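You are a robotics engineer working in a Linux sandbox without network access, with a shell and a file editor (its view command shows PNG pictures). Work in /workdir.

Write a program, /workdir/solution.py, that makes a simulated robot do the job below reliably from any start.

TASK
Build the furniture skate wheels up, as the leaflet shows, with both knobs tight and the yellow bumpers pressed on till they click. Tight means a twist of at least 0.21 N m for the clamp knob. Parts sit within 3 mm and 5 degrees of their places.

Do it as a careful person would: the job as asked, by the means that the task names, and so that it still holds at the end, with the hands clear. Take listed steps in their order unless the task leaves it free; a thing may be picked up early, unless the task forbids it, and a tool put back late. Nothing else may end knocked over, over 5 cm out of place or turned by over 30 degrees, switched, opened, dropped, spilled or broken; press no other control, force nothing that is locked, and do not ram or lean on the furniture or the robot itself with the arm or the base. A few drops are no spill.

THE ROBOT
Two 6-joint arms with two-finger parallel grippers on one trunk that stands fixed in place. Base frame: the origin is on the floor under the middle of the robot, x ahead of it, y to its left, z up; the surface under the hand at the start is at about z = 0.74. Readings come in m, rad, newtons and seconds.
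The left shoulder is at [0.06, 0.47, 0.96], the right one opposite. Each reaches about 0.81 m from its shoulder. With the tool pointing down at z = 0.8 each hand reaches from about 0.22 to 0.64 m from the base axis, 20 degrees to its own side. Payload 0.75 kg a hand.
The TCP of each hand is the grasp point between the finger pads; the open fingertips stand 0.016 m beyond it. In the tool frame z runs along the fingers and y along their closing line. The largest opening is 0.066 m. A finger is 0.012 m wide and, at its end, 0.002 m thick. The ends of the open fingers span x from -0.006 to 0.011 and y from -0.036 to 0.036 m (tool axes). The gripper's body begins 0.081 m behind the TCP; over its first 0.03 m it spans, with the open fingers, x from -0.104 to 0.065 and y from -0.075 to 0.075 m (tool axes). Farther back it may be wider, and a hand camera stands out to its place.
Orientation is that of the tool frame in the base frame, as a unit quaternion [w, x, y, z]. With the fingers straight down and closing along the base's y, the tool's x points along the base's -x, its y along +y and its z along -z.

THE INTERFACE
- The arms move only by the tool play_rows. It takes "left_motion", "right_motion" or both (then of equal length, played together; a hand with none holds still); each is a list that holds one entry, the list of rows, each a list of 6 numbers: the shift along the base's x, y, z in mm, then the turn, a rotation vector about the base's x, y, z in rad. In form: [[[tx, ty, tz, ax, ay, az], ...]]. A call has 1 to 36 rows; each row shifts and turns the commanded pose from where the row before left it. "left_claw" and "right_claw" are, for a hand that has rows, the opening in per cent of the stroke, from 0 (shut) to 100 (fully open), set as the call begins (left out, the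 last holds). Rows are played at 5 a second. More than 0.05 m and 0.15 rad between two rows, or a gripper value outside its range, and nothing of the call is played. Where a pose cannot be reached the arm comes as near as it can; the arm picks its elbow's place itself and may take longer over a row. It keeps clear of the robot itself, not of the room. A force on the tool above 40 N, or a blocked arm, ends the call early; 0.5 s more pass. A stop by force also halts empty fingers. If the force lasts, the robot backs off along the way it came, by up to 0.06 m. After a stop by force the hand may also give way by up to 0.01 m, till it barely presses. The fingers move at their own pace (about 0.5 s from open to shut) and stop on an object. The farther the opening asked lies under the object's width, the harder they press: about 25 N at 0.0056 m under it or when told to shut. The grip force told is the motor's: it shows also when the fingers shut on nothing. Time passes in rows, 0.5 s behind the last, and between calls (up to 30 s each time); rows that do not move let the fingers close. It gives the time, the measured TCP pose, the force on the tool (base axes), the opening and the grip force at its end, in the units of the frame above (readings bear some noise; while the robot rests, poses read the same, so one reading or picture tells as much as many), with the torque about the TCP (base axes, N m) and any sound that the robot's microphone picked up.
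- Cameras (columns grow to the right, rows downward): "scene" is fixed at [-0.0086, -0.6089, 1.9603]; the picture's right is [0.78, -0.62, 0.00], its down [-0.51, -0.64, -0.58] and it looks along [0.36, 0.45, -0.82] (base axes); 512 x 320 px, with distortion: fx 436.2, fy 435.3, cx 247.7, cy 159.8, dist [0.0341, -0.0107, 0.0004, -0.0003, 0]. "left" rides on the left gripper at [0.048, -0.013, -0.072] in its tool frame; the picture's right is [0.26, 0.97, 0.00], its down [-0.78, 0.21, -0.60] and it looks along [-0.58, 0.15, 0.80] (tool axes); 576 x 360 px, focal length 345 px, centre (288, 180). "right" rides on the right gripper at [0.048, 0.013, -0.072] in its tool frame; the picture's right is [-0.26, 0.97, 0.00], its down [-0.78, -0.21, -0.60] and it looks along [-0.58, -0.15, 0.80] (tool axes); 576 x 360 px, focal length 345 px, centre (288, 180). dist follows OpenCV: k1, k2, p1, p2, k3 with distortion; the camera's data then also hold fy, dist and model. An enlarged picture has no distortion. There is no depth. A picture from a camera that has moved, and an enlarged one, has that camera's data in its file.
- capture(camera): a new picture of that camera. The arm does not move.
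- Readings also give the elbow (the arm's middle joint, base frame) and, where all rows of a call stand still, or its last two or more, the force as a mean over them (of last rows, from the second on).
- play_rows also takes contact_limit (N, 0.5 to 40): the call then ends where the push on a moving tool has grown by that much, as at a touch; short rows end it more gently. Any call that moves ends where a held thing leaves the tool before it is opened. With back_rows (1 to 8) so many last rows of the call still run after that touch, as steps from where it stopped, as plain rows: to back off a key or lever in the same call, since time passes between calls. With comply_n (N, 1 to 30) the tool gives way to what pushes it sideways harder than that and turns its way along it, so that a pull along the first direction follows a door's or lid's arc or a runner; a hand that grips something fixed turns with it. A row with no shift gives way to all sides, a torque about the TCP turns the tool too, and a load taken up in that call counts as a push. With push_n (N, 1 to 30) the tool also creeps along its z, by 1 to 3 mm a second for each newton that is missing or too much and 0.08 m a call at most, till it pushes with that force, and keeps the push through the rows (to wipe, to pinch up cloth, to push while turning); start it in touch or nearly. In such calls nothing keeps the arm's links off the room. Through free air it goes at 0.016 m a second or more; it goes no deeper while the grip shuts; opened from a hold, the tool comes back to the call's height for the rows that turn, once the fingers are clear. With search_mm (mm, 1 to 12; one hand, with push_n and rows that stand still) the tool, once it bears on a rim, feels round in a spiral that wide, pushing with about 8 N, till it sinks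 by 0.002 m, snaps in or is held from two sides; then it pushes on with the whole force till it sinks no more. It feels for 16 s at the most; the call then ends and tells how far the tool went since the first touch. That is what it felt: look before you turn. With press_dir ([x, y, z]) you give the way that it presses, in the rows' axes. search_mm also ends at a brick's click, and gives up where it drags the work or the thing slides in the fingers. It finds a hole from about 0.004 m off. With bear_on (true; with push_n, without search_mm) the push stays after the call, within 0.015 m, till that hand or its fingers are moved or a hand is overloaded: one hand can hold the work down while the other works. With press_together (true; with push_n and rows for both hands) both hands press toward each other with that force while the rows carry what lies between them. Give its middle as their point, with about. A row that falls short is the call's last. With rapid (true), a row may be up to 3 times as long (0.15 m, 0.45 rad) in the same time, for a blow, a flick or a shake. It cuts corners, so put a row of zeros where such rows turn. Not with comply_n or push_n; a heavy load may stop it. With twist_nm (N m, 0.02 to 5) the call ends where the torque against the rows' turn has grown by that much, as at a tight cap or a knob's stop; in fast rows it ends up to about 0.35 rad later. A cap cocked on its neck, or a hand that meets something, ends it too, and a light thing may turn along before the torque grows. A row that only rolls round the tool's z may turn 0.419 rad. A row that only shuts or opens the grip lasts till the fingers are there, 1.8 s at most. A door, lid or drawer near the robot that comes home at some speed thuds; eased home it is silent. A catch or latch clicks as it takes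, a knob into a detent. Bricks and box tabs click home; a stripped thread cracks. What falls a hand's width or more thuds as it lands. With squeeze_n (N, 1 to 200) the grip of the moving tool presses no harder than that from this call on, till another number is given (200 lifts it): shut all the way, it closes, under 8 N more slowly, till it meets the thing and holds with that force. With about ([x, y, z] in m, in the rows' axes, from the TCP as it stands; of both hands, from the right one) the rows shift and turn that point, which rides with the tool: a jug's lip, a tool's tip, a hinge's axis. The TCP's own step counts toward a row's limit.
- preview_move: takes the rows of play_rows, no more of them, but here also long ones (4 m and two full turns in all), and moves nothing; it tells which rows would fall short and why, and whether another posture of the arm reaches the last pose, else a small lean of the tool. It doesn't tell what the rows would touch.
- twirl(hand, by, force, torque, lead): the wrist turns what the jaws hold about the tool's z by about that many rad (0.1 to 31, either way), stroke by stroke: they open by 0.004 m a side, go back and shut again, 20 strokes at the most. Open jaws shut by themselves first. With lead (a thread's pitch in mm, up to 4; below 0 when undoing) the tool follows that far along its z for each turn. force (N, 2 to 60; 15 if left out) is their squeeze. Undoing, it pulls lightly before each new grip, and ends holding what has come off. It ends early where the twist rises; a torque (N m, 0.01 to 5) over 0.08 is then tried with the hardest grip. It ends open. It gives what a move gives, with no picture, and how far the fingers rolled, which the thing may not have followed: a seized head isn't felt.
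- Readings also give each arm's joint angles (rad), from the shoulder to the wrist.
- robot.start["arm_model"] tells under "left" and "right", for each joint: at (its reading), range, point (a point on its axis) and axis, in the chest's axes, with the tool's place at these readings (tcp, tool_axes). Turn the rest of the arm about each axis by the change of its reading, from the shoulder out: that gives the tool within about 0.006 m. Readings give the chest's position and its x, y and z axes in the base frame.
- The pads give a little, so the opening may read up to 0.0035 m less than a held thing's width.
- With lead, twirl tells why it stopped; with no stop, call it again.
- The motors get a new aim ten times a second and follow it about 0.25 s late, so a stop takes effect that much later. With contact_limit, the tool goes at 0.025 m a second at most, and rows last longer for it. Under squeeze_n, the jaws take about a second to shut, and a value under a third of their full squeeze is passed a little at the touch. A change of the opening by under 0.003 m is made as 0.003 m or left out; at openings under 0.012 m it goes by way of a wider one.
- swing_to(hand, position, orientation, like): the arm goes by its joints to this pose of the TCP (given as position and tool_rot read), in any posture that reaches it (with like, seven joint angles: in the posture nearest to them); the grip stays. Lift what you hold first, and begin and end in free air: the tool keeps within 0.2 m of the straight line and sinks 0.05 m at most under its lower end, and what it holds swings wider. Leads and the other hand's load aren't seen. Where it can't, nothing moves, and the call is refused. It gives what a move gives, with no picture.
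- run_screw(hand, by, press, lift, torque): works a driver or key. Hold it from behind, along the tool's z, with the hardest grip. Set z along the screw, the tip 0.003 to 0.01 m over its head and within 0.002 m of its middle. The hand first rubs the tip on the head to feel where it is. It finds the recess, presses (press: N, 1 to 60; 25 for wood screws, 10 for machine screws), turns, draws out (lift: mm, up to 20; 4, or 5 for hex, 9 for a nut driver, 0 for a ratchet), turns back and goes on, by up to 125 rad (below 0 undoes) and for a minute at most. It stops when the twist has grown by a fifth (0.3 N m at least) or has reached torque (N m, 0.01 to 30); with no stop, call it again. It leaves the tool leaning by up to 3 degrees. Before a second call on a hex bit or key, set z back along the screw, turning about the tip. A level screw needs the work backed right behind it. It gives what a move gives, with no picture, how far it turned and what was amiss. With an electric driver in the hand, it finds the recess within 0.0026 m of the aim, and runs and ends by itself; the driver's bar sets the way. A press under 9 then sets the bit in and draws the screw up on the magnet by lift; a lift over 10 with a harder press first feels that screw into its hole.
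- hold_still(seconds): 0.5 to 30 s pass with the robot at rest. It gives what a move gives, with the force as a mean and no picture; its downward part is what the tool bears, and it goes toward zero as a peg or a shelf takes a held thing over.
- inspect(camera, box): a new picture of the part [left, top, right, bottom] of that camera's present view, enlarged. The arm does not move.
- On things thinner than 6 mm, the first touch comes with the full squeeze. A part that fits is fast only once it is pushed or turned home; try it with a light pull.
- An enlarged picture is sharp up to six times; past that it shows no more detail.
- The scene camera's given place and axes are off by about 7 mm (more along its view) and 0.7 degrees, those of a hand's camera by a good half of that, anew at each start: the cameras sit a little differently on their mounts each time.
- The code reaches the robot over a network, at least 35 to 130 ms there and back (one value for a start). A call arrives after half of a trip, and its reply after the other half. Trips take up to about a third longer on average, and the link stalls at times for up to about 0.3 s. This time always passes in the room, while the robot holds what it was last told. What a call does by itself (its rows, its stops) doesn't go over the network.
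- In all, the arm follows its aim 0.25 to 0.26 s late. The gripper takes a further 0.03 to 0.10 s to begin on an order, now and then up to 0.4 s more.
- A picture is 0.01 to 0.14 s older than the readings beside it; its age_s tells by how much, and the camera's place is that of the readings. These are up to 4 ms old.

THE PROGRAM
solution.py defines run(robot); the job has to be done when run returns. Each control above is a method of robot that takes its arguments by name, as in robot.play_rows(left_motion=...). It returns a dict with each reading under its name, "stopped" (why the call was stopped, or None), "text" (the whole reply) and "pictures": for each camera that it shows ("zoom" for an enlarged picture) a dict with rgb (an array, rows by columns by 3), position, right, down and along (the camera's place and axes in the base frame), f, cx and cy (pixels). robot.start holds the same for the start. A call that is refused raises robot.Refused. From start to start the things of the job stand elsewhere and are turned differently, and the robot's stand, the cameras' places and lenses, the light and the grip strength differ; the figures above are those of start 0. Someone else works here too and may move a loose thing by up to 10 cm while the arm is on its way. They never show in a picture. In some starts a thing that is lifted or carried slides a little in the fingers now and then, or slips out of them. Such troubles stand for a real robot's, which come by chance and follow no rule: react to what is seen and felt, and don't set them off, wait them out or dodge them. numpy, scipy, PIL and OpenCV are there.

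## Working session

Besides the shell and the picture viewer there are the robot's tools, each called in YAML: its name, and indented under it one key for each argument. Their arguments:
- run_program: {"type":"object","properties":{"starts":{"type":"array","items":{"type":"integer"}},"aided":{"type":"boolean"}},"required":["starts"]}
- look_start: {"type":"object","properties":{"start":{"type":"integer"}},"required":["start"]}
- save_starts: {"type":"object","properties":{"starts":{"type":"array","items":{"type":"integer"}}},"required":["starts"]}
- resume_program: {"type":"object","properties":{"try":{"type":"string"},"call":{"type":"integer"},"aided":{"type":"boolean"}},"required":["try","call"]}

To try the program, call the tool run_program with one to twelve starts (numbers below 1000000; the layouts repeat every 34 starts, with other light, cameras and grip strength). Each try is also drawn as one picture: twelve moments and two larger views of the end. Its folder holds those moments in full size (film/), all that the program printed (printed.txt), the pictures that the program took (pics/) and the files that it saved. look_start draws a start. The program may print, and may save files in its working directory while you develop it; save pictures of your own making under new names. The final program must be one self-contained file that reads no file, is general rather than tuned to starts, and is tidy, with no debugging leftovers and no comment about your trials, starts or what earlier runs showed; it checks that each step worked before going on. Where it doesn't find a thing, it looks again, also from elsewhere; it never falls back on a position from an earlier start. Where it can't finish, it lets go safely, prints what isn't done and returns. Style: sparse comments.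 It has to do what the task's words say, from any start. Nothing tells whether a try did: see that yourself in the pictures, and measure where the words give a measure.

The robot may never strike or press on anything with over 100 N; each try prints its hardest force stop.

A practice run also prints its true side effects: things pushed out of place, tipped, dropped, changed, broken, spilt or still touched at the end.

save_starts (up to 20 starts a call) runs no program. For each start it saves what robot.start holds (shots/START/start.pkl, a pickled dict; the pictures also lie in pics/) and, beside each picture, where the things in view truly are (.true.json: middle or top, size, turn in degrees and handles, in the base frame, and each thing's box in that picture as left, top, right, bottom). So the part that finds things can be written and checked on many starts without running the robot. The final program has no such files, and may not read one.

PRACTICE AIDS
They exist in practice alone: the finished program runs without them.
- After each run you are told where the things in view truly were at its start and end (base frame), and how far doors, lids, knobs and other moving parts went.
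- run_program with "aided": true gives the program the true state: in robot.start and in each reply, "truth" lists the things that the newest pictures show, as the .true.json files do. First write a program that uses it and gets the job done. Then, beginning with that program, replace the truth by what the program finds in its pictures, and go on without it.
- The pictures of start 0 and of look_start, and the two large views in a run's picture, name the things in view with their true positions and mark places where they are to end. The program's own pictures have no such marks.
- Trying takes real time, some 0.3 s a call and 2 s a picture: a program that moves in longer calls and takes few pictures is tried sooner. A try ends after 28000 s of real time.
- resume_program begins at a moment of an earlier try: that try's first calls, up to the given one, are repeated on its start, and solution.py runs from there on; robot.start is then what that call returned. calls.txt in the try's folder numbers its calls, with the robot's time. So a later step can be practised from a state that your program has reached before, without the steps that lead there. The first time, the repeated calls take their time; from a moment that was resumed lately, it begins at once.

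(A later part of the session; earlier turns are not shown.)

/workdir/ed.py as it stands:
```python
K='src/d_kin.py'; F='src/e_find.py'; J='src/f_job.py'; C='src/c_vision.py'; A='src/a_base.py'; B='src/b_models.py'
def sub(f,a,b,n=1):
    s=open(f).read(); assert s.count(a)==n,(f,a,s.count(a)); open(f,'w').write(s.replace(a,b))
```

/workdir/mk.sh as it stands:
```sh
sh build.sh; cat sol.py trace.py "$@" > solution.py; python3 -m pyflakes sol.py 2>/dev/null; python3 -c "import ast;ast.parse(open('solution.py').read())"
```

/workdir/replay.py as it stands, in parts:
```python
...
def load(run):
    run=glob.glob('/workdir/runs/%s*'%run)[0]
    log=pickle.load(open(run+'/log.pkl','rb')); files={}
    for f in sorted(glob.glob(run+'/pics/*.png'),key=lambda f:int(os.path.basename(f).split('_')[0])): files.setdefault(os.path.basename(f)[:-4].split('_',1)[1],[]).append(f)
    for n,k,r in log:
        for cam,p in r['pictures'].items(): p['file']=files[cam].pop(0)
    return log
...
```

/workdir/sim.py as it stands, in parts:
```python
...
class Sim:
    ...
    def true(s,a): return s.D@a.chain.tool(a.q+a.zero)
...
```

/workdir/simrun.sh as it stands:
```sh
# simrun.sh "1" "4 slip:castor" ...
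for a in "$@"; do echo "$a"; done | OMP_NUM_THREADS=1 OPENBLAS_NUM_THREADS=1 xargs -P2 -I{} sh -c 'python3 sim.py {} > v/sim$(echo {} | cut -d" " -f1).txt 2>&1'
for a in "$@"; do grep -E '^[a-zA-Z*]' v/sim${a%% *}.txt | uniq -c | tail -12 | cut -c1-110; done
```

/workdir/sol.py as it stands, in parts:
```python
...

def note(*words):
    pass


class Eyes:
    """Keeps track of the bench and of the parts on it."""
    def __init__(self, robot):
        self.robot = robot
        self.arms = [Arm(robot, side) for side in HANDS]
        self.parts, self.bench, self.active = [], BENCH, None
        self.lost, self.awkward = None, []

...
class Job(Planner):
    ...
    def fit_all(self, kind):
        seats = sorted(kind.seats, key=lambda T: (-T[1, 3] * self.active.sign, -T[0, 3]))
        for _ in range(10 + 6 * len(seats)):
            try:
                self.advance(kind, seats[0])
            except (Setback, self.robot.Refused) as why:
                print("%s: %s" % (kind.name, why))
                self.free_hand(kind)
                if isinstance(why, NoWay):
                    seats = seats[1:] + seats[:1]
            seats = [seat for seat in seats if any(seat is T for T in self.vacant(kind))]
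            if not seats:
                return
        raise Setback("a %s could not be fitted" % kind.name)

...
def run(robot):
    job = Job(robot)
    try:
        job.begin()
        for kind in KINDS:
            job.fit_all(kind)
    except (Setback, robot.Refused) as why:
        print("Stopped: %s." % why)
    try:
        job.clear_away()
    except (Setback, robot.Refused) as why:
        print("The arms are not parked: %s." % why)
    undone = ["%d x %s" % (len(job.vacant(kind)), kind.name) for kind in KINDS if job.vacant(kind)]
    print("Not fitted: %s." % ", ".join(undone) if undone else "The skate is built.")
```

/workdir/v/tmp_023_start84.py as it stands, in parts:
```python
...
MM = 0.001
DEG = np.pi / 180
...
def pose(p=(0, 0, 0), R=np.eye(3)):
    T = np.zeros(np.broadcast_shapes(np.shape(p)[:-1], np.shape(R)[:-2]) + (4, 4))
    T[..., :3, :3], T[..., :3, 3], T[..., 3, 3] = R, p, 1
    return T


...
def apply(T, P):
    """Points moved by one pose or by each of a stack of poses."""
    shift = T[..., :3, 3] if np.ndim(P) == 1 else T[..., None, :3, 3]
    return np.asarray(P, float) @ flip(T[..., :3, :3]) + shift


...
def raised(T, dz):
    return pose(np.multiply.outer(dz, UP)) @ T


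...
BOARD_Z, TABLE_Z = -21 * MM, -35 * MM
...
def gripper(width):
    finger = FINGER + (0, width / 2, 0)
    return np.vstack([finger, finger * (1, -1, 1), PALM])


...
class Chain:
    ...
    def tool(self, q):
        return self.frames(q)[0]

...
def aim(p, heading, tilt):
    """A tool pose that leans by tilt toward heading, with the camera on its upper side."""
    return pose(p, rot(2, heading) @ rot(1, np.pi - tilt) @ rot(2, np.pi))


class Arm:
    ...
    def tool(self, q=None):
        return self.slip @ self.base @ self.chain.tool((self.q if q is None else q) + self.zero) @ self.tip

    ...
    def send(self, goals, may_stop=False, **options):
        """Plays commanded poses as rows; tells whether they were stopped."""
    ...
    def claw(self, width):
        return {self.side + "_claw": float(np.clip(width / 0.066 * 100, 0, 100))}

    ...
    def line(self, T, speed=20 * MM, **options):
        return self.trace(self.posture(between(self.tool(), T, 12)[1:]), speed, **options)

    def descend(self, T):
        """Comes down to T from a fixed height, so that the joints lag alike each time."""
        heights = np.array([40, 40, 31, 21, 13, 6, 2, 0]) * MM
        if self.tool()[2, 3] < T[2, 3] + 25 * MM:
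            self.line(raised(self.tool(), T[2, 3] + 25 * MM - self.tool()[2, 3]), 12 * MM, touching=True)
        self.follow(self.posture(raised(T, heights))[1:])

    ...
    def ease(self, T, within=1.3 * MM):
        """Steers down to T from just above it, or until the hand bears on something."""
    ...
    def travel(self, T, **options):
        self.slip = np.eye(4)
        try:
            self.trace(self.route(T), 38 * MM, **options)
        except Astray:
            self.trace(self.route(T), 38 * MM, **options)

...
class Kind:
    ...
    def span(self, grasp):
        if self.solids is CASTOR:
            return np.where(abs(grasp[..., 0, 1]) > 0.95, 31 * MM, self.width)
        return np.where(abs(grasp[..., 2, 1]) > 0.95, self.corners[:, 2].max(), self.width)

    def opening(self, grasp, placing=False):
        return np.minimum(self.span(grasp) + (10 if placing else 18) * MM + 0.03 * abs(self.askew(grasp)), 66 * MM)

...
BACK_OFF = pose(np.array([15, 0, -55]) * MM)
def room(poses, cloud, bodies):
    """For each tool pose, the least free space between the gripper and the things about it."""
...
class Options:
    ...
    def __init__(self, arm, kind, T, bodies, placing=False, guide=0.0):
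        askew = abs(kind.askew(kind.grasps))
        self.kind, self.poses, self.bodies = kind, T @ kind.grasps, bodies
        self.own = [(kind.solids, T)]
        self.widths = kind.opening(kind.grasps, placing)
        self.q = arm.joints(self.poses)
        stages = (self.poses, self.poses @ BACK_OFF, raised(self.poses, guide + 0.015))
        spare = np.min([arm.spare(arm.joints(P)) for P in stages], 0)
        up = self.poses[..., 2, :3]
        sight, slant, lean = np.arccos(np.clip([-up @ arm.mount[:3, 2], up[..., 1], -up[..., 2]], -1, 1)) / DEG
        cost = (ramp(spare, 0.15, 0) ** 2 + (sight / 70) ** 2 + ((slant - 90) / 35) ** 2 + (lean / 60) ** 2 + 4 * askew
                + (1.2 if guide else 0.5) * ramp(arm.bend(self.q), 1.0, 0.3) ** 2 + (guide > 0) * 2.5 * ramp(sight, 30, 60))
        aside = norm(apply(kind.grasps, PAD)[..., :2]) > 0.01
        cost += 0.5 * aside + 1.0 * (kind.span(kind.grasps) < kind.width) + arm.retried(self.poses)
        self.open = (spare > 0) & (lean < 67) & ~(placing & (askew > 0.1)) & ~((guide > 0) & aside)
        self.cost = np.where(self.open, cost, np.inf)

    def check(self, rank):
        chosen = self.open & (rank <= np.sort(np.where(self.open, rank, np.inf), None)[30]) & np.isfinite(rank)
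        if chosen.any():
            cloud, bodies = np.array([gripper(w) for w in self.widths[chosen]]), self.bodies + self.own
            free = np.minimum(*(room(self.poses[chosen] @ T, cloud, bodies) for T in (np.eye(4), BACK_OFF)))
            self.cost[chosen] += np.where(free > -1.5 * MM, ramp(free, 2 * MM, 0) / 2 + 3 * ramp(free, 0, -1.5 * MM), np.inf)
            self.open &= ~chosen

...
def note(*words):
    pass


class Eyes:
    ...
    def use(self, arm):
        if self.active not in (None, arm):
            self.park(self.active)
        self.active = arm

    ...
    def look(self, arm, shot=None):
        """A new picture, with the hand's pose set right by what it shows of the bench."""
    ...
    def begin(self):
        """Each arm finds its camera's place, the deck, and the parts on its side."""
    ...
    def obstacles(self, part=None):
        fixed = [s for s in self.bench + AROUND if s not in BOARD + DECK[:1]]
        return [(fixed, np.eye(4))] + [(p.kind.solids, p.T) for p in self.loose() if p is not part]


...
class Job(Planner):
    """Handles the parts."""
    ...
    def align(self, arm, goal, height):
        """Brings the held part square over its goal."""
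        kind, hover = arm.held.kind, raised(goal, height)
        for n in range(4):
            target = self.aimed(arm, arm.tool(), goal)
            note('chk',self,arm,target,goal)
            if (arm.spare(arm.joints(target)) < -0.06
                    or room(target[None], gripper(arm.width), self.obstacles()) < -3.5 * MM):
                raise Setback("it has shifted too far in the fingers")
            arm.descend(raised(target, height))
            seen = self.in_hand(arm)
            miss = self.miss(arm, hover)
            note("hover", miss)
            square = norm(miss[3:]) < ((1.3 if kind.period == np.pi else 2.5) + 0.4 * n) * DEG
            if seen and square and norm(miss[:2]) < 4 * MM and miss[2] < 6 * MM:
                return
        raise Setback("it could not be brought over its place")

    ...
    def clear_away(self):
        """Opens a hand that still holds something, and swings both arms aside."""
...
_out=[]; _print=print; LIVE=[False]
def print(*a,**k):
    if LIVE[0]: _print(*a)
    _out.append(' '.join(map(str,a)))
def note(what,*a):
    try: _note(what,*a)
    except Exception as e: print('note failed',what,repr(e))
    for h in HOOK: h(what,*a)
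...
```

```bash
cd /workdir; python3 - <<'E'
import json,glob
f=sorted(glob.glob('shots/6/pics/*scene.true.json'))[0]
d=json.load(open(f))
for x in (d if isinstance(d,list) else d.get('things',d)): print(str(x)[:330])
E
```

```text
{'name': 'castor', 'centre': [0.62, 0.315, 0.775], 'size': [0.058, 0.06, 0.043], 'yaw': -90.0, 'tilt': 0, 'foot_top_z': [0.754, 0.797], 'box': [220, 113, 242, 130]}
{'name': 'castor', 'centre': [0.779, 0.427, 0.775], 'size': [0.058, 0.06, 0.043], 'yaw': 60.0, 'tilt': 0, 'foot_top_z': [0.754, 0.797], 'box': [243, 80, 258, 94]}
{'name': 'castor', 'centre': [0.62, -0.155, 0.775], 'size': [0.058, 0.06, 0.043], 'yaw': -90.0, 'tilt': 0, 'foot_top_z': [0.754, 0.797], 'box': [301, 208, 330, 229]}
{'name': 'castor', 'centre': [0.604, -0.359, 0.775], 'size': [0.058, 0.06, 0.043], 'yaw': -84.0, 'tilt': 0, 'foot_top_z': [0.754, 0.797], 'box': [346, 262, 380, 295]}
{'name': 'keeper bar', 'centre': [0.665, 0.405, 0.76], 'size': [0.032, 0.092, 0.012], 'yaw': -90.0, 'tilt': 0, 'foot_top_z': [0.754, 0.766], 'box': [216, 94, 241, 110]}
{'name': 'keeper bar', 'centre': [0.698, -0.227, 0.76], 'size': [0.032, 0.092, 0.012], 'yaw': 75.0, 'tilt': 0, 'foot_top_z': [0.754, 0.766], 'box': [335, 211, 370, 231]}
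{'name': 'corner bumper', 'centre': [0.432, 0.322, 0.75], 'size': [0.035, 0.035, 0.02], 'yaw': 143.0, 'tilt': 0, 'foot_top_z': [0.74, 0.76], 'box': [178, 137, 186, 148]}
{'name': 'corner bumper', 'centre': [0.539, 0.434, 0.764], 'size': [0.035, 0.035, 0.02], 'yaw': 4.0, 'tilt': 0, 'foot_top_z': [0.754, 0.774], 'box': [190, 104, 200, 114]}
{'name': 'corner bumper', 'centre': [0.493, -0.152, 0.764], 'size': [0.035, 0.035, 0.02], 'yaw': 165.0, 'tilt': 0, 'foot_top_z': [0.754, 0.774], 'box': [273, 229, 286, 243]}
{'name': 'corner bumper', 'centre': [0.535, -0.299, 0.764], 'size': [0.035, 0.035, 0.02], 'yaw': -169.0, 'tilt': 0, 'foot_top_z': [0.754, 0.774], 'box': [320, 264, 335, 280]}
{'name': 'clamp knob', 'centre': [0.635, 0.511, 0.767], 'size': [0.032, 0.032, 0.026], 'yaw': 122.0, 'tilt': 0, 'foot_top_z': [0.754, 0.78], 'box': [204, 83, 212, 93]}
{'name': 'clamp knob', 'centre': [0.73, -0.297, 0.767], 'size': [0.032, 0.032, 0.026], 'yaw': -7.0, 'tilt': 0, 'foot_top_z': [0.754, 0.78], 'box': [374, 225, 388, 239]}
{'name': 'castor wheel', 'centre': [0.62, -0.155, 0.788], 'moves': 'turns', 'axis': [-1.0, 0.0, 0.0], 'pivot': [0.62, -0.155, 0.788], 'now': -0.0, 'shut_open': [0.0, 360.0], 'box': [309, 201, 325, 220]}
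{'name': 'castor wheel', 'centre': [0.62, 0.315, 0.788], 'moves': 'turns', 'axis': [-1.0, 0.0, 0.0], 'pivot': [0.62, 0.315, 0.788], 'now': -0.0, 'shut_open': [0.0, 360.0], 'box': [226, 108, 236, 122]}
```

```bash
cd /workdir && cat > e9.py <<'E'
from ed import *
sub(F,'''            cloud, bodies = np.array([gripper(w) for w in self.widths[chosen]]), self.bodies + self.own
            free = np.minimum(*(room(self.poses[chosen] @ T, cloud, bodies) for T in (np.eye(4), BACK_OFF)))
''','''            poses, bodies = self.poses[chosen], self.bodies + self.own
            wide, shut = (np.array([gripper(w) for w in widths[chosen]]) for widths in (self.widths, self.spans))
            free = np.min([room(poses, wide, bodies), room(poses @ BACK_OFF, wide, bodies),
                           room(poses, shut, self.bodies) + 3.5 * MM], 0)
''')
sub(F,"        self.widths = kind.opening(kind.grasps, placing)\n","        self.widths, self.spans = kind.opening(kind.grasps, placing), kind.span(kind.grasps)\n")
sub(F,"1.0 * (kind.span(kind.grasps) < kind.width)","1.0 * (self.spans < kind.width)")
sub(J,"room(target[None], gripper(arm.width), self.obstacles()) < -3.5 * MM","room(target[None], gripper(arm.width + 11 * MM), self.obstacles()) < -3.5 * MM")
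E
python3 e9.py && cat > exp_board.py <<'E'

def experiment(robot):
    job = Job(robot); job.begin()
    arm = job.arms[0]; job.use(arm)
    T = aim(np.array([-0.175, 0.10, 0]), 0, 25 * DEG)
    T = raised(T, TABLE_Z + 4 * MM - apply(T, gripper(0))[:, 2].min())
    arm.travel(raised(T, 50 * MM), **arm.claw(0))
    job.look(arm); arm.descend(raised(T, 5 * MM)); arm.ease(T)
    for k in range(14):
        stopped = arm.send([pose((4 * MM, 0, 0)) @ arm.command], True)
        note("eased", arm, T)
        if stopped: break
    arm.line(arm.tool() @ BACK_OFF, touching=True)
    job.clear_away()
    for l in _out[-18:]: _print(l[:120])
E
sh mk.sh exp_board.py
```

```text
(no output)
```

run_program:
  starts: [6]
  aided: true

```text
start 6: the program ran to its end; ended at 70 s after 43 calls; force stops 1, the hardest at 40 N; side effects: none; picture: runs/024_start6/film.png
truly, at the start (base frame, m): castor middle [0.62, 0.315, 0.775], turned -90.0 degrees; castor middle [0.779, 0.427, 0.775], turned 60.0 degrees; castor middle [0.62, -0.155, 0.775], turned -90.0 degrees; castor middle [0.604, -0.359, 0.775], turned -84.0 degrees; keeper bar middle [0.665, 0.405, 0.76], turned -90.0 degrees; keeper bar middle [0.698, -0.227, 0.76], turned 75.0 degrees; corner bumper middle [0.432, 0.322, 0.75], turned 143.0 degrees; corner bumper middle [0.539, 0.434, 0.764], turned 4.0 degrees; corner bumper middle [0.493, -0.152, 0.764], turned 165.0 degrees; corner bumper middle [0.535, -0.299, 0.764], turned -169.0 degrees; clamp knob middle [0.635, 0.511, 0.767], turned 122.0 degrees; clamp knob middle [0.73, -0.297, 0.767], turned -7.0 degrees; castor wheel middle [0.62, -0.155, 0.788], turned to -0.0 degrees (shut 0.0, open 360.0); castor wheel middle [0.62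, 0.315, 0.788], turned to -0.0 degrees (shut 0.0, open 360.0)
truly, at the end (base frame, m): castor middle [0.62, 0.315, 0.775], turned -90.0 degrees; castor middle [0.779, 0.427, 0.775], turned 60.0 degrees; castor middle [0.62, -0.155, 0.775], turned -90.0 degrees; castor middle [0.604, -0.359, 0.775], turned -84.0 degrees; keeper bar middle [0.665, 0.405, 0.76], turned -90.0 degrees; keeper bar middle [0.698, -0.227, 0.76], turned 75.0 degrees; corner bumper middle [0.432, 0.322, 0.75], turned 143.0 degrees; corner bumper middle [0.539, 0.434, 0.764], turned 4.0 degrees; corner bumper middle [0.493, -0.152, 0.764], turned 165.0 degrees; corner bumper middle [0.535, -0.299, 0.764], turned -169.0 degrees; clamp knob middle [0.635, 0.511, 0.767], turned 122.0 degrees; clamp knob middle [0.73, -0.297, 0.767], turned -7.0 degrees; orange t-shirt middle [0.621, -0.52, 0.772], its own corners (two of the hem, then the upper outer ends) [[0.536, -0.535, 0.742], [0.613, -0.517, 0.741], [0.669, -0.619, 0.741], [0.564, -0.446, 0.741]], the middle of its top edge [0.711, -0.548, 0.742], 20% lying open; castor wheel middle [0.604, -0.359, 0.788], turned to -0.0 degrees (shut 0.0, open 360.0); castor wheel middle [0.62, 0.315, 0.788], turned to 0.0 degrees (shut 0.0, open 360.0); towel middle [0.622, 0.736, 0.761], its own corners [[0.586, 0.709, 0.743], [0.671, 0.631, 0.743], [0.65, 0.893, 0.745], [0.488, 0.737, 0.744]], 30% lying open
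truly, parts that move: castor wheel turns from 0 (shut) to 360 (open) degrees: -0 at the start, -0 to -0 on the way, 0 at the end; castor wheel turns from 0 (shut) to 360 (open) degrees: -0 at the start, -0 to -0 on the way, 0 at the end; castor wheel turns from 0 (shut) to 360 (open) degrees: -0 at the start, -0 to -0 on the way, -0 at the end; castor wheel turns from 0 (shut) to 360 (open) degrees: -0 at the start, -0 to -0 on the way, -0 at the end
 21  43.0   found bumper sc 0.94 n 32 shown 1.00 at [-100.5 -379.0 -20.9] yaw -1 lean 0.4 x [-0.1 0.1 0.1 -0.3 0.2 -0.5]
 24  49.1 look left share 1.00 n 94 x [-1.7 0.5 0.9 -0.2 -0.0 0.0] sd [0.5 2.5 1.1 0.6 0.6 0.1]
 26  52.4   eased miss [-0.2 -1.0 -0.8 0.6 -0.3 0.2] F [-5.4, 4.9, 4.7] M [0.2, 0.06, 0.04] w 0.0 tq -0.00
 27  53.2   eased miss [-2.1 0.6 0.3 0.7 -0.3 0.3] F [-7.2, 5.5, 4.0] M [0.12, -0.04, -0.02] w 0.0 tq -0.05
 28  54.0   eased miss [-5.4 1.4 1.2 0.8 -0.4 0.5] F [-8.6, 7.3, 3.5] M [-0.16, -0.1, -0.12] w 0.0 tq -0.08
 29  54.7   eased miss [-5.5 4.4 3.1 0.6 -0.8 0.8] F [-11.6, 8.1, 4.0] M [-0.15, -0.06, -0.14] w 0.0 tq -0.10
 30  55.5   eased miss [-5.7 7.0 4.8 0.5 -1.0 1.3] F [-14.6, 8.1, 4.2] M [-0.2, -0.03, -0.14] w 0.0 tq -0.09
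 31  56.3   eased miss [-5.8 11.2 4.8 0.5 -1.2 1.7] F [-15.8, 5.9, 5.6] M [0.1, 0.09, -0.01] w 0.0 tq -0.03
 32  57.0   eased miss [-5.8 13.4 5.0 0.7 -1.3 2.1] F [-19.6, 7.1, 6.3] M [0.07, 0.08, -0.07] w 0.0 tq -0.08
 33  57.8   eased miss [-5.8 17.6 4.9 0.7 -1.3 2.6] F [-21.8, 8.5, 8.6] M [-0.1, 0.03, -0.13] w 0.0 tq -0.10
 34  58.6   eased miss [-6.2 22.9 4.8 0.7 -1.4 3.2] F [-23.5, 8.4, 8.0] M [-0.08, 0.06, -0.1] w 0.0 tq -0.08
 35  59.3   eased miss [-5.9 28.1 5.0 0.8 -1.4 3.8] F [-26.9, 9.2, 11.9] M [-0.09, 0.08, -0.11] w 0.0 tq -0.08
 36  60.1   eased miss [-6.1 32.1 5.1 0.9 -1.6 4.3] F [-28.8, 8.4, 12.4] M [-0.09, 0.08, -0.13] w 0.0 tq -0.10
 37  60.9   eased miss [-6.1 35.5 5.0 0.9 -1.8 4.7] F [-30.1, 8.3, 12.0] M [-0.07, 0.09, -0.13] w 0.0 tq -0.11
 38  61.6   eased miss [-6.2 39.8 5.1 1.0 -1.9 5.2] F [-31.9, 9.8, 12.8] M [-0.06, 0.12, -0.12] w 0.0 tq -0.10
 39  62.4   eased miss [-6.4 44.6 5.1 0.9 -2.0 5.6] F [-33.9, 9.8, 15.2] M [-0.06, 0.1, -0.17] w 0.0 tq -0.15
 40 ! stopped in row 1 (left hand): the force on the tool passed its limit a []
 40  63.4   eased miss [-5.4 51.9 4.8 0.9 -1.9 6.3] F [4.7, -5.8, 1.4] M [0.2, 0.13, 0.11] w 0.0 tq 0.07
calls 44 pics 11 time 70 cpu 13
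```

```bash
cd /workdir && cat > e9.py <<'E'
from ed import *
sub(J,"            except (Setback, self.robot.Refused) as why:\n","            except self.troubles as why:\n",2)
sub(J,"    except (Setback, robot.Refused) as why:\n","    except job.troubles as why:\n",2)
sub(J,"        self.robot = robot\n","        self.robot, self.troubles = robot, (Setback, robot.Refused, ValueError, cv2.error)\n")
E
python3 e9.py && cat > strip.py <<'E'
import re
s=open('sol.py').read()
s=s.replace('def note(*words):\n    pass\n\n\n','')
s=''.join(l for l in s.splitlines(True) if not l.lstrip().startswith('note('))
open('final.py','w').write(s)
import ast; ast.parse(s); print(len(s.splitlines()),'lines; longest',max(map(len,s.splitlines())))
E
sh mk.sh && python3 strip.py && python3 -m pyflakes final.py; sh simrun.sh "3" "26 slip:bar"
```

```text
1822 lines; longest 129
      1 Traceback (most recent call last):
      1 AttributeError: type object 'R' has no attribute 'Refused'
      1 Traceback (most recent call last):
      1 AttributeError: type object 'R' has no attribute 'Refused'
python3.13: No module named pyflakes
```

```bash
cd /workdir && grep -n "class R\|type('R'" *.py | head; tail -8 v/sim3.txt
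```

```text
fake.py:5:    class R: start=d
replay.py:12:class Replay:
replay.py:14:    class Refused(Exception): pass
sim.py:14:    class Refused(Exception): pass
solution.py:1880:class Recorder:
trace.py:35:class Recorder:
    s.rng=np.random.default_rng(n); job=fake.world(n); s.parts=job.parts; s.events=list(events); s.time=0; s.calls=0
                                        ~~~~~~~~~~^^^
  File "/workdir/fake.py", line 6, in world
    job=Job(R)
  File "/workdir/sol.py", line 1151, in __init__
    self.robot, self.troubles = robot, (Setback, robot.Refused, ValueError, cv2.error)
                                                 ^^^^^^^^^^^^^
AttributeError: type object 'R' has no attribute 'Refused'
```

```bash
cd /workdir && sed -i 's/class R: start=d/class R: start=d; Refused=KeyError/' fake.py && sh simrun.sh "3" "26 slip:bar"
```

```text
      1 keeper bar: it has shifted too far in the fingers
      1 The skate is built.
      1 calls 751 pics 70 time 1012 cpu 61
      1 RESULT 3 ++++++++++++ calls 749
      1 The skate is built.
      1 calls 730 pics 65 time 990 cpu 66
      1 RESULT 26 ++++++++++++ calls 729
```

```bash
cd /workdir && grep -B8 -A12 "shifted" v/sim3.txt | cut -c1-200; grep -n "slip" sim.py | head
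```

```text
118 157.2   refit keeper bar sc 0.98 n 132 shown 0.85 at [-0.2 84.9 1.9] yaw 180 lean 0.7 x [-0.9 0.9 2.1 -0.6 0.3 -0.1]
118 157.2 PLAN keeper bar [0.0 -85.0 3.0] right cost 1.7 from [47.0 -450.3 -21.5]  lean 23 q [   6   44   83   -9   31 -144] -> lean 30 q [  45   64   39  -29   57 -125]
121 163.4 look right share 1.00 n 81 x [-0.1 0.0 -0.0 -0.0 0.0 0.0] sd [1.4 0.6 1.3 0.4 0.4 0.1]
121 163.4   refit keeper bar sc 1.00 n 136 shown 0.87 at [47.5 -451.2 -24.9] yaw 158 lean 12.7 x [0.3 -1.0 -3.4 0.4 -1.6 0.3]
123 166.0   eased miss [0.0 0.3 0.0 0.0 0.0 0.0] F [0, 0, 0] M [-0.0, 0.0, 0.0] w 50.0 tq 0.00
124 166.8   width 0.031
127 171.6 look right share 0.93 n 255 x [-0.0 0.0 0.3 -0.0 -0.0 -0.0] sd [0.2 0.2 0.2 0.1 0.1 0.1]
127 171.6   held keeper bar sc 0.99 n 143 shown 0.78 at [0.1 -83.5 66.3] yaw -180 lean 6.9 x [-0.1 0.8 0.0 6.9 -0.5 0.0]
keeper bar: it has shifted too far in the fingers
130 176.0 look right share 0.97 n 36 x [0.0 0.1 0.0 0.0 -0.0 0.1] sd [1.3 0.6 1.3 0.4 0.4 0.2]
130 176.0   held keeper bar sc 0.98 n 142 shown 0.77 at [48.6 -449.7 16.0] yaw 157 lean 19.0 x [0.0 0.0 0.0 0.6 -0.2 -0.1]
132 179.2   step [0.2 -0.2 -5.7] asked 5.9
133 180.2   step [0.2 -0.1 -1.4] asked 1.9
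134 181.2   step [0.4 0.1 0.2] asked -2.1
137 184.0 look right share 0.99 n 69 x [-0.1 0.0 -0.0 0.0 0.0 0.1] sd [1.4 0.6 1.3 0.4 0.4 0.2]
137 184.0   refit keeper bar sc 1.00 n 191 shown 0.83 at [47.6 -452.0 -21.2] yaw 157 lean 0.0 x [0.1 0.0 -0.0 0.0 -0.0 -0.0]
137 184.0 PLAN keeper bar [0.0 -85.0 3.0] right cost 3.7 from [47.6 -452.0 -21.2]  lean 30 q [  11   44   86  -38   29 -118] -> lean 30 q [  45   64   40  -29   57 -125]
139 185.8 look right share 1.00 n 68 x [0.1 0.1 0.1 -0.0 -0.0 0.0] sd [1.3 0.5 1.3 0.4 0.4 0.1]
139 185.8   refit keeper bar sc 1.00 n 139 shown 0.88 at [47.6 -452.0 -21.2] yaw 157 lean 0.1 x [-0.1 -0.0 0.0 0.1 -0.0 -0.0]
141 188.2   eased miss [0.0 0.2 -0.0 0.0 -0.0 0.0] F [0, 0, 0] M [-0.0, 0.0, 0.0] w 50.0 tq 0.00
142 189.0   width 0.031
95:                if p.T[2,3]>0.05 and s.events and s.events[0]==('slip',p.kind.name): s.events.pop(0); s.drop(a); a.w=0; stopped='it left the tool'; print('** slip'); break
```

run_program:
  starts: [70,72,75,76,77,79,80,81,82,85,87,98]

```text
start 70: the program ran to its end; ended at 1178 s after 687 calls; force stops 0; side effects: none; picture: runs/025_start70/film.png
truly, at the start (base frame, m): castor middle [0.52, 0.265, 0.775], turned -90.0 degrees; castor middle [0.7, 0.297, 0.773], turned -132.0 degrees; castor middle [0.67, -0.252, 0.775], turned 152.0 degrees; castor middle [0.664, -0.351, 0.775], turned 160.0 degrees; keeper bar middle [0.641, 0.437, 0.76], turned 9.0 degrees; keeper bar middle [0.501, -0.337, 0.76], turned -156.0 degrees; corner bumper middle [0.354, 0.254, 0.75], turned 172.0 degrees; corner bumper middle [0.36, 0.328, 0.75], turned -60.0 degrees; corner bumper middle [0.418, -0.21, 0.764], turned -30.0 degrees; corner bumper middle [0.35, -0.289, 0.75],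 turned -93.0 degrees; clamp knob middle [0.564, 0.395, 0.767], turned 41.0 degrees; clamp knob middle [0.592, -0.333, 0.767], turned 1.0 degrees; castor wheel middle [0.67, -0.252, 0.788], turned to -0.0 degrees (shut 0.0, open 360.0); skate deck middle [0.535, 0.03, 0.777], turned -90.0 degrees; skate job board middle [0.535, 0.03, 0.752], turned -90.0 degrees; castor wheel middle [0.664, -0.351, 0.788], turned to -0.0 degrees (shut 0.0, open 360.0)
truly, at the end (base frame, m): castor middle [0.599, 0.114, 0.796], turned -90.0 degrees; castor middle [0.47, 0.114, 0.796], turned -90.0 degrees; castor middle [0.471, -0.055, 0.796], turned -90.0 degrees; castor middle [0.599, -0.056, 0.796], turned -90.0 degrees; keeper bar middle [0.535, 0.114, 0.784], turned 90.0 degrees; keeper bar middle [0.535, -0.055, 0.784], turned -91.0 degrees; corner bumper middle [0.621, 0.166, 0.785], turned -85.0 degrees; corner bumper middle [0.447, 0.166, 0.785], turned -88.0 degrees; corner bumper middle [0.621, -0.108, 0.785], turned -48.0 degrees; corner bumper middle [0.447, -0.108, 0.785], turned -122.0 degrees; clamp knob middle [0.534, 0.114, 0.803], turned -36.0 degrees; clamp knob middle [0.534, -0.056, 0.803], turned -31.0 degrees; orange t-shirt middle [0.521, -0.571, 0.772], its own corners (two of the hem, then the upper outer ends) [[0.436, -0.585, 0.742], [0.513, -0.567, 0.741], [0.569, -0.669, 0.741], [0.464, -0.497, 0.741]], the middle of its top edge [0.611, -0.599, 0.742], 20% lying open; towel middle [0.522, 0.686, 0.761], its own corners [[0.486, 0.659, 0.743], [0.572, 0.581, 0.743], [0.551, 0.842, 0.745], [0.388, 0.687, 0.744]], 30% lying open
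truly, parts that move: castor wheel turns from 0 (shut) to 360 (open) degrees: -0 at the start, -0.1 to -0 on the way, -0.1 at the end; castor wheel turns from 0 (shut) to 360 (open) degrees: -0 at the start, -0 to -0 on the way, -0 at the end; castor wheel turns from 0 (shut) to 360 (open) degrees: -0 at the start, -0 to 0.7 on the way, 0.7 at the end; castor wheel turns from 0 (shut) to 360 (open) degrees: 7.1 at the start, 7.1 to 7.1 on the way, 7.1 at the end; castor wheel turns from 0 (shut) to 360 (open) degrees: 1.8 at the start, 1.8 to 1.8 on the way, 1.8 at the end; castor wheel turns from 0 (shut) to 360 (open) degrees: 1.8 at the start, 1.8 to 1.8 on the way, 1.8 at the end; castor wheel turns from 0 (shut) to 360 (open) degrees: 5.2 at the start, 5.2 to 5.2 on the way, 5.2 at the end; castor wheel turns from 0 (shut) to 360 (open) degrees: 5.1 at the start, 5.1 to 5.1 on the way, 5.1 at the end
castor: it has shifted too far in the fingers
The skate is built.
calls 688 pics 77 time 1178 cpu 44

start 72: the program ran to its end; ended at 1394 s after 856 calls; force stops 0; side effects: none; picture: runs/025_start72/film.png
truly, at the start (base frame, m): castor middle [0.52, 0.165, 0.775], turned -90.0 degrees; castor middle [0.52, 0.324, 0.775], turned 24.0 degrees; castor middle [0.52, -0.305, 0.775], turned -90.0 degrees; castor middle [0.621, -0.321, 0.775], turned -80.0 degrees; keeper bar middle [0.68, 0.168, 0.76], turned 8.0 degrees; keeper bar middle [0.673, -0.435, 0.76], turned 157.0 degrees; corner bumper middle [0.43, 0.155, 0.764], turned 90.0 degrees; corner bumper middle [0.398, 0.212, 0.764], turned -54.0 degrees; corner bumper middle [0.43, -0.295, 0.764], turned 90.0 degrees; corner bumper middle [0.36, -0.308, 0.757], turned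 98.0 degrees; clamp knob middle [0.646, 0.301, 0.767], turned -96.0 degrees; clamp knob middle [0.596, -0.46, 0.767], turned -30.0 degrees; castor wheel middle [0.52, -0.305, 0.788], turned to -0.0 degrees (shut 0.0, open 360.0); castor wheel middle [0.52, 0.165, 0.788], turned to -0.0 degrees (shut 0.0, open 360.0); castor wheel middle [0.621, -0.321, 0.788], turned to -0.0 degrees (shut 0.0, open 360.0); skate deck middle [0.535, -0.07, 0.777], turned -90.0 degrees
truly, at the end (base frame, m): castor middle [0.6, 0.015, 0.796], turned -90.0 degrees; castor middle [0.473, 0.015, 0.796], turned -90.0 degrees; castor middle [0.599, -0.156, 0.796], turned -90.0 degrees; castor middle [0.472, -0.154, 0.796], turned -90.0 degrees; keeper bar middle [0.536, 0.016, 0.784], turned 89.0 degrees; keeper bar middle [0.537, -0.155, 0.784], turned 89.0 degrees; corner bumper middle [0.623, 0.067, 0.785], turned 137.0 degrees; corner bumper middle [0.449, 0.067, 0.785], turned -71.0 degrees; corner bumper middle [0.623, -0.207, 0.785], turned 100.0 degrees; corner bumper middle [0.449, -0.207, 0.785], turned 50.0 degrees; clamp knob middle [0.536, 0.015, 0.803], turned -173.0 degrees; clamp knob middle [0.536, -0.155, 0.803], turned -54.0 degrees; towel middle [0.522, 0.586, 0.761], its own corners [[0.486, 0.559, 0.743], [0.572, 0.481, 0.743], [0.551, 0.742, 0.745], [0.388, 0.587, 0.744]], 30% lying open; orange t-shirt middle [0.521, -0.671, 0.772], its own corners (two of the hem, then the upper outer ends) [[0.436, -0.685, 0.742], [0.513, -0.667, 0.741], [0.569, -0.769, 0.741], [0.464, -0.597, 0.741]], the middle of its top edge [0.611, -0.699, 0.742], 20% lying open
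truly, parts that move: castor wheel turns from 0 (shut) to 360 (open) degrees: -0 at the start, -0.6 to -0 on the way, -0.6 at the end; castor wheel turns from 0 (shut) to 360 (open) degrees: -0 at the start, -0 to -0 on the way, -0 at the end; castor wheel turns from 0 (shut) to 360 (open) degrees: -0 at the start, -0 to -0 on the way, 0 at the end; castor wheel turns from 0 (shut) to 360 (open) degrees: 0 at the start, -0.2 to 0 on the way, -0.2 at the end; castor wheel turns from 0 (shut) to 360 (open) degrees: -0.4 at the start, -0.4 to -0.4 on the way, -0.4 at the end; castor wheel turns from 0 (shut) to 360 (open) degrees: -1.3 at the start, -1.3 to -1.3 on the way, -1.3 at the end; castor wheel turns from 0 (shut) to 360 (open) degrees: -1.3 at the start, -1.3 to -1.3 on the way, -1.3 at the end; castor wheel turns from 0 (shut) to 360 (open) degrees: -1.3 at the start, -1.3 to -1.3 on the way, -1.3 at the end
The skate is built.
calls 857 pics 73 time 1394 cpu 46

start 75: the program ran to its end; ended at 1524 s after 942 calls; force stops 0; side effects: none; picture: runs/025_start75/film.png
truly, at the start (base frame, m): castor middle [0.562, 0.278, 0.775], turned 3.0 degrees; castor middle [0.587, 0.491, 0.771], turned 140.0 degrees; castor middle [0.57, -0.205, 0.775], turned -90.0 degrees; castor middle [0.68, -0.205, 0.775], turned -90.0 degrees; keeper bar middle [0.704, 0.351, 0.76], turned 51.0 degrees; keeper bar middle [0.677, -0.305, 0.76], turned 12.0 degrees; corner bumper middle [0.48, 0.255, 0.764], turned 90.0 degrees; corner bumper middle [0.481, 0.384, 0.764], turned -29.0 degrees; corner bumper middle [0.48, -0.195, 0.764], turned 90.0 degrees; corner bumper middle [0.439, -0.327, 0.764], turned 90.0 degrees; clamp knob middle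 [0.674, 0.438, 0.767], turned -27.0 degrees; clamp knob middle [0.567, -0.382, 0.767], turned 145.0 degrees; castor wheel middle [0.562, 0.278, 0.788], turned to 0.0 degrees (shut 0.0, open 360.0); skate deck middle [0.585, 0.03, 0.777], turned -90.0 degrees; castor wheel middle [0.57, -0.205, 0.788], turned to -0.0 degrees (shut 0.0, open 360.0); skate job board middle [0.585, 0.03, 0.752], turned -90.0 degrees
truly, at the end (base frame, m): castor middle [0.52, 0.114, 0.796], turned -90.0 degrees; castor middle [0.648, 0.114, 0.796], turned 90.0 degrees; castor middle [0.519, -0.055, 0.796], turned -90.0 degrees; castor middle [0.648, -0.056, 0.796], turned -90.0 degrees; keeper bar middle [0.584, 0.115, 0.784], turned 90.0 degrees; keeper bar middle [0.584, -0.056, 0.784], turned -91.0 degrees; corner bumper middle [0.67, 0.166, 0.785], turned 125.0 degrees; corner bumper middle [0.496, 0.166, 0.785], turned -57.0 degrees; corner bumper middle [0.497, -0.108, 0.785], turned 106.0 degrees; corner bumper middle [0.671, -0.108, 0.785], turned 2.0 degrees; clamp knob middle [0.583, 0.114, 0.803], turned -106.0 degrees; clamp knob middle [0.583, -0.056, 0.803], turned 136.0 degrees; orange t-shirt middle [0.571, -0.571, 0.772], its own corners (two of the hem, then the upper outer ends) [[0.486, -0.585, 0.742], [0.563, -0.567, 0.741], [0.619, -0.669, 0.741], [0.514, -0.497, 0.741]], the middle of its top edge [0.661, -0.599, 0.742], 20% lying open; towel middle [0.572, 0.686, 0.761], its own corners [[0.536, 0.659, 0.743], [0.622, 0.581, 0.743], [0.601, 0.842, 0.745], [0.438, 0.687, 0.744]], 30% lying open
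truly, parts that move: castor wheel turns from 0 (shut) to 360 (open) degrees: 0 at the start, 0 to 0 on the way, -0 at the end; castor wheel turns from 0 (shut) to 360 (open) degrees: -0 at the start, -0 to -0 on the way, -0 at the end; castor wheel turns from 0 (shut) to 360 (open) degrees: -16 at the start, -16 to -16 on the way, -16 at the end; castor wheel turns from 0 (shut) to 360 (open) degrees: 0 at the start, 0 to 1.2 on the way, 1.2 at the end; castor wheel turns from 0 (shut) to 360 (open) degrees: -0 at the start, -0 to -0 on the way, -0 at the end; castor wheel turns from 0 (shut) to 360 (open) degrees: -1 at the start, -1 to -1 on the way, -1 at the end; castor wheel turns from 0 (shut) to 360 (open) degrees: -0.8 at the start, -0.8 to -0.8 on the way, -0.8 at the end; castor wheel turns from 0 (shut) to 360 (open) degrees: -18.9 at the start, -18.9 to -18.9 on the way, -18.9 at the end
The skate is built.
calls 943 pics 70 time 1524 cpu 38

start 76: the program ran to its end; ended at 1248 s after 799 calls; force stops 0; side effects: none; picture: runs/025_start76/film.png
truly, at the start (base frame, m): castor middle [0.52, 0.165, 0.775], turned -90.0 degrees; castor middle [0.686, 0.197, 0.775], turned -48.0 degrees; castor middle [0.52, -0.305, 0.775], turned -90.0 degrees; castor middle [0.657, -0.327, 0.775], turned 25.0 degrees; keeper bar middle [0.653, 0.342, 0.76], turned 84.0 degrees; keeper bar middle [0.565, -0.395, 0.76], turned -90.0 degrees; corner bumper middle [0.43, 0.155, 0.764], turned 90.0 degrees; corner bumper middle [0.349, 0.212, 0.75], turned -21.0 degrees; corner bumper middle [0.437, -0.482, 0.764], turned -166.0 degrees; corner bumper middle [0.442, -0.328, 0.764], turned 37.0 degrees; clamp knob middle [0.609, 0.251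, 0.767], turned -153.0 degrees; clamp knob middle [0.666, -0.47, 0.767], turned -64.0 degrees; castor wheel middle [0.52, -0.305, 0.788], turned to 0.0 degrees (shut 0.0, open 360.0); skate deck middle [0.535, -0.07, 0.777], turned -90.0 degrees; skate job board middle [0.535, -0.07, 0.752], turned -90.0 degrees; castor wheel middle [0.52, 0.165, 0.788], turned to 0.0 degrees (shut 0.0, open 360.0)
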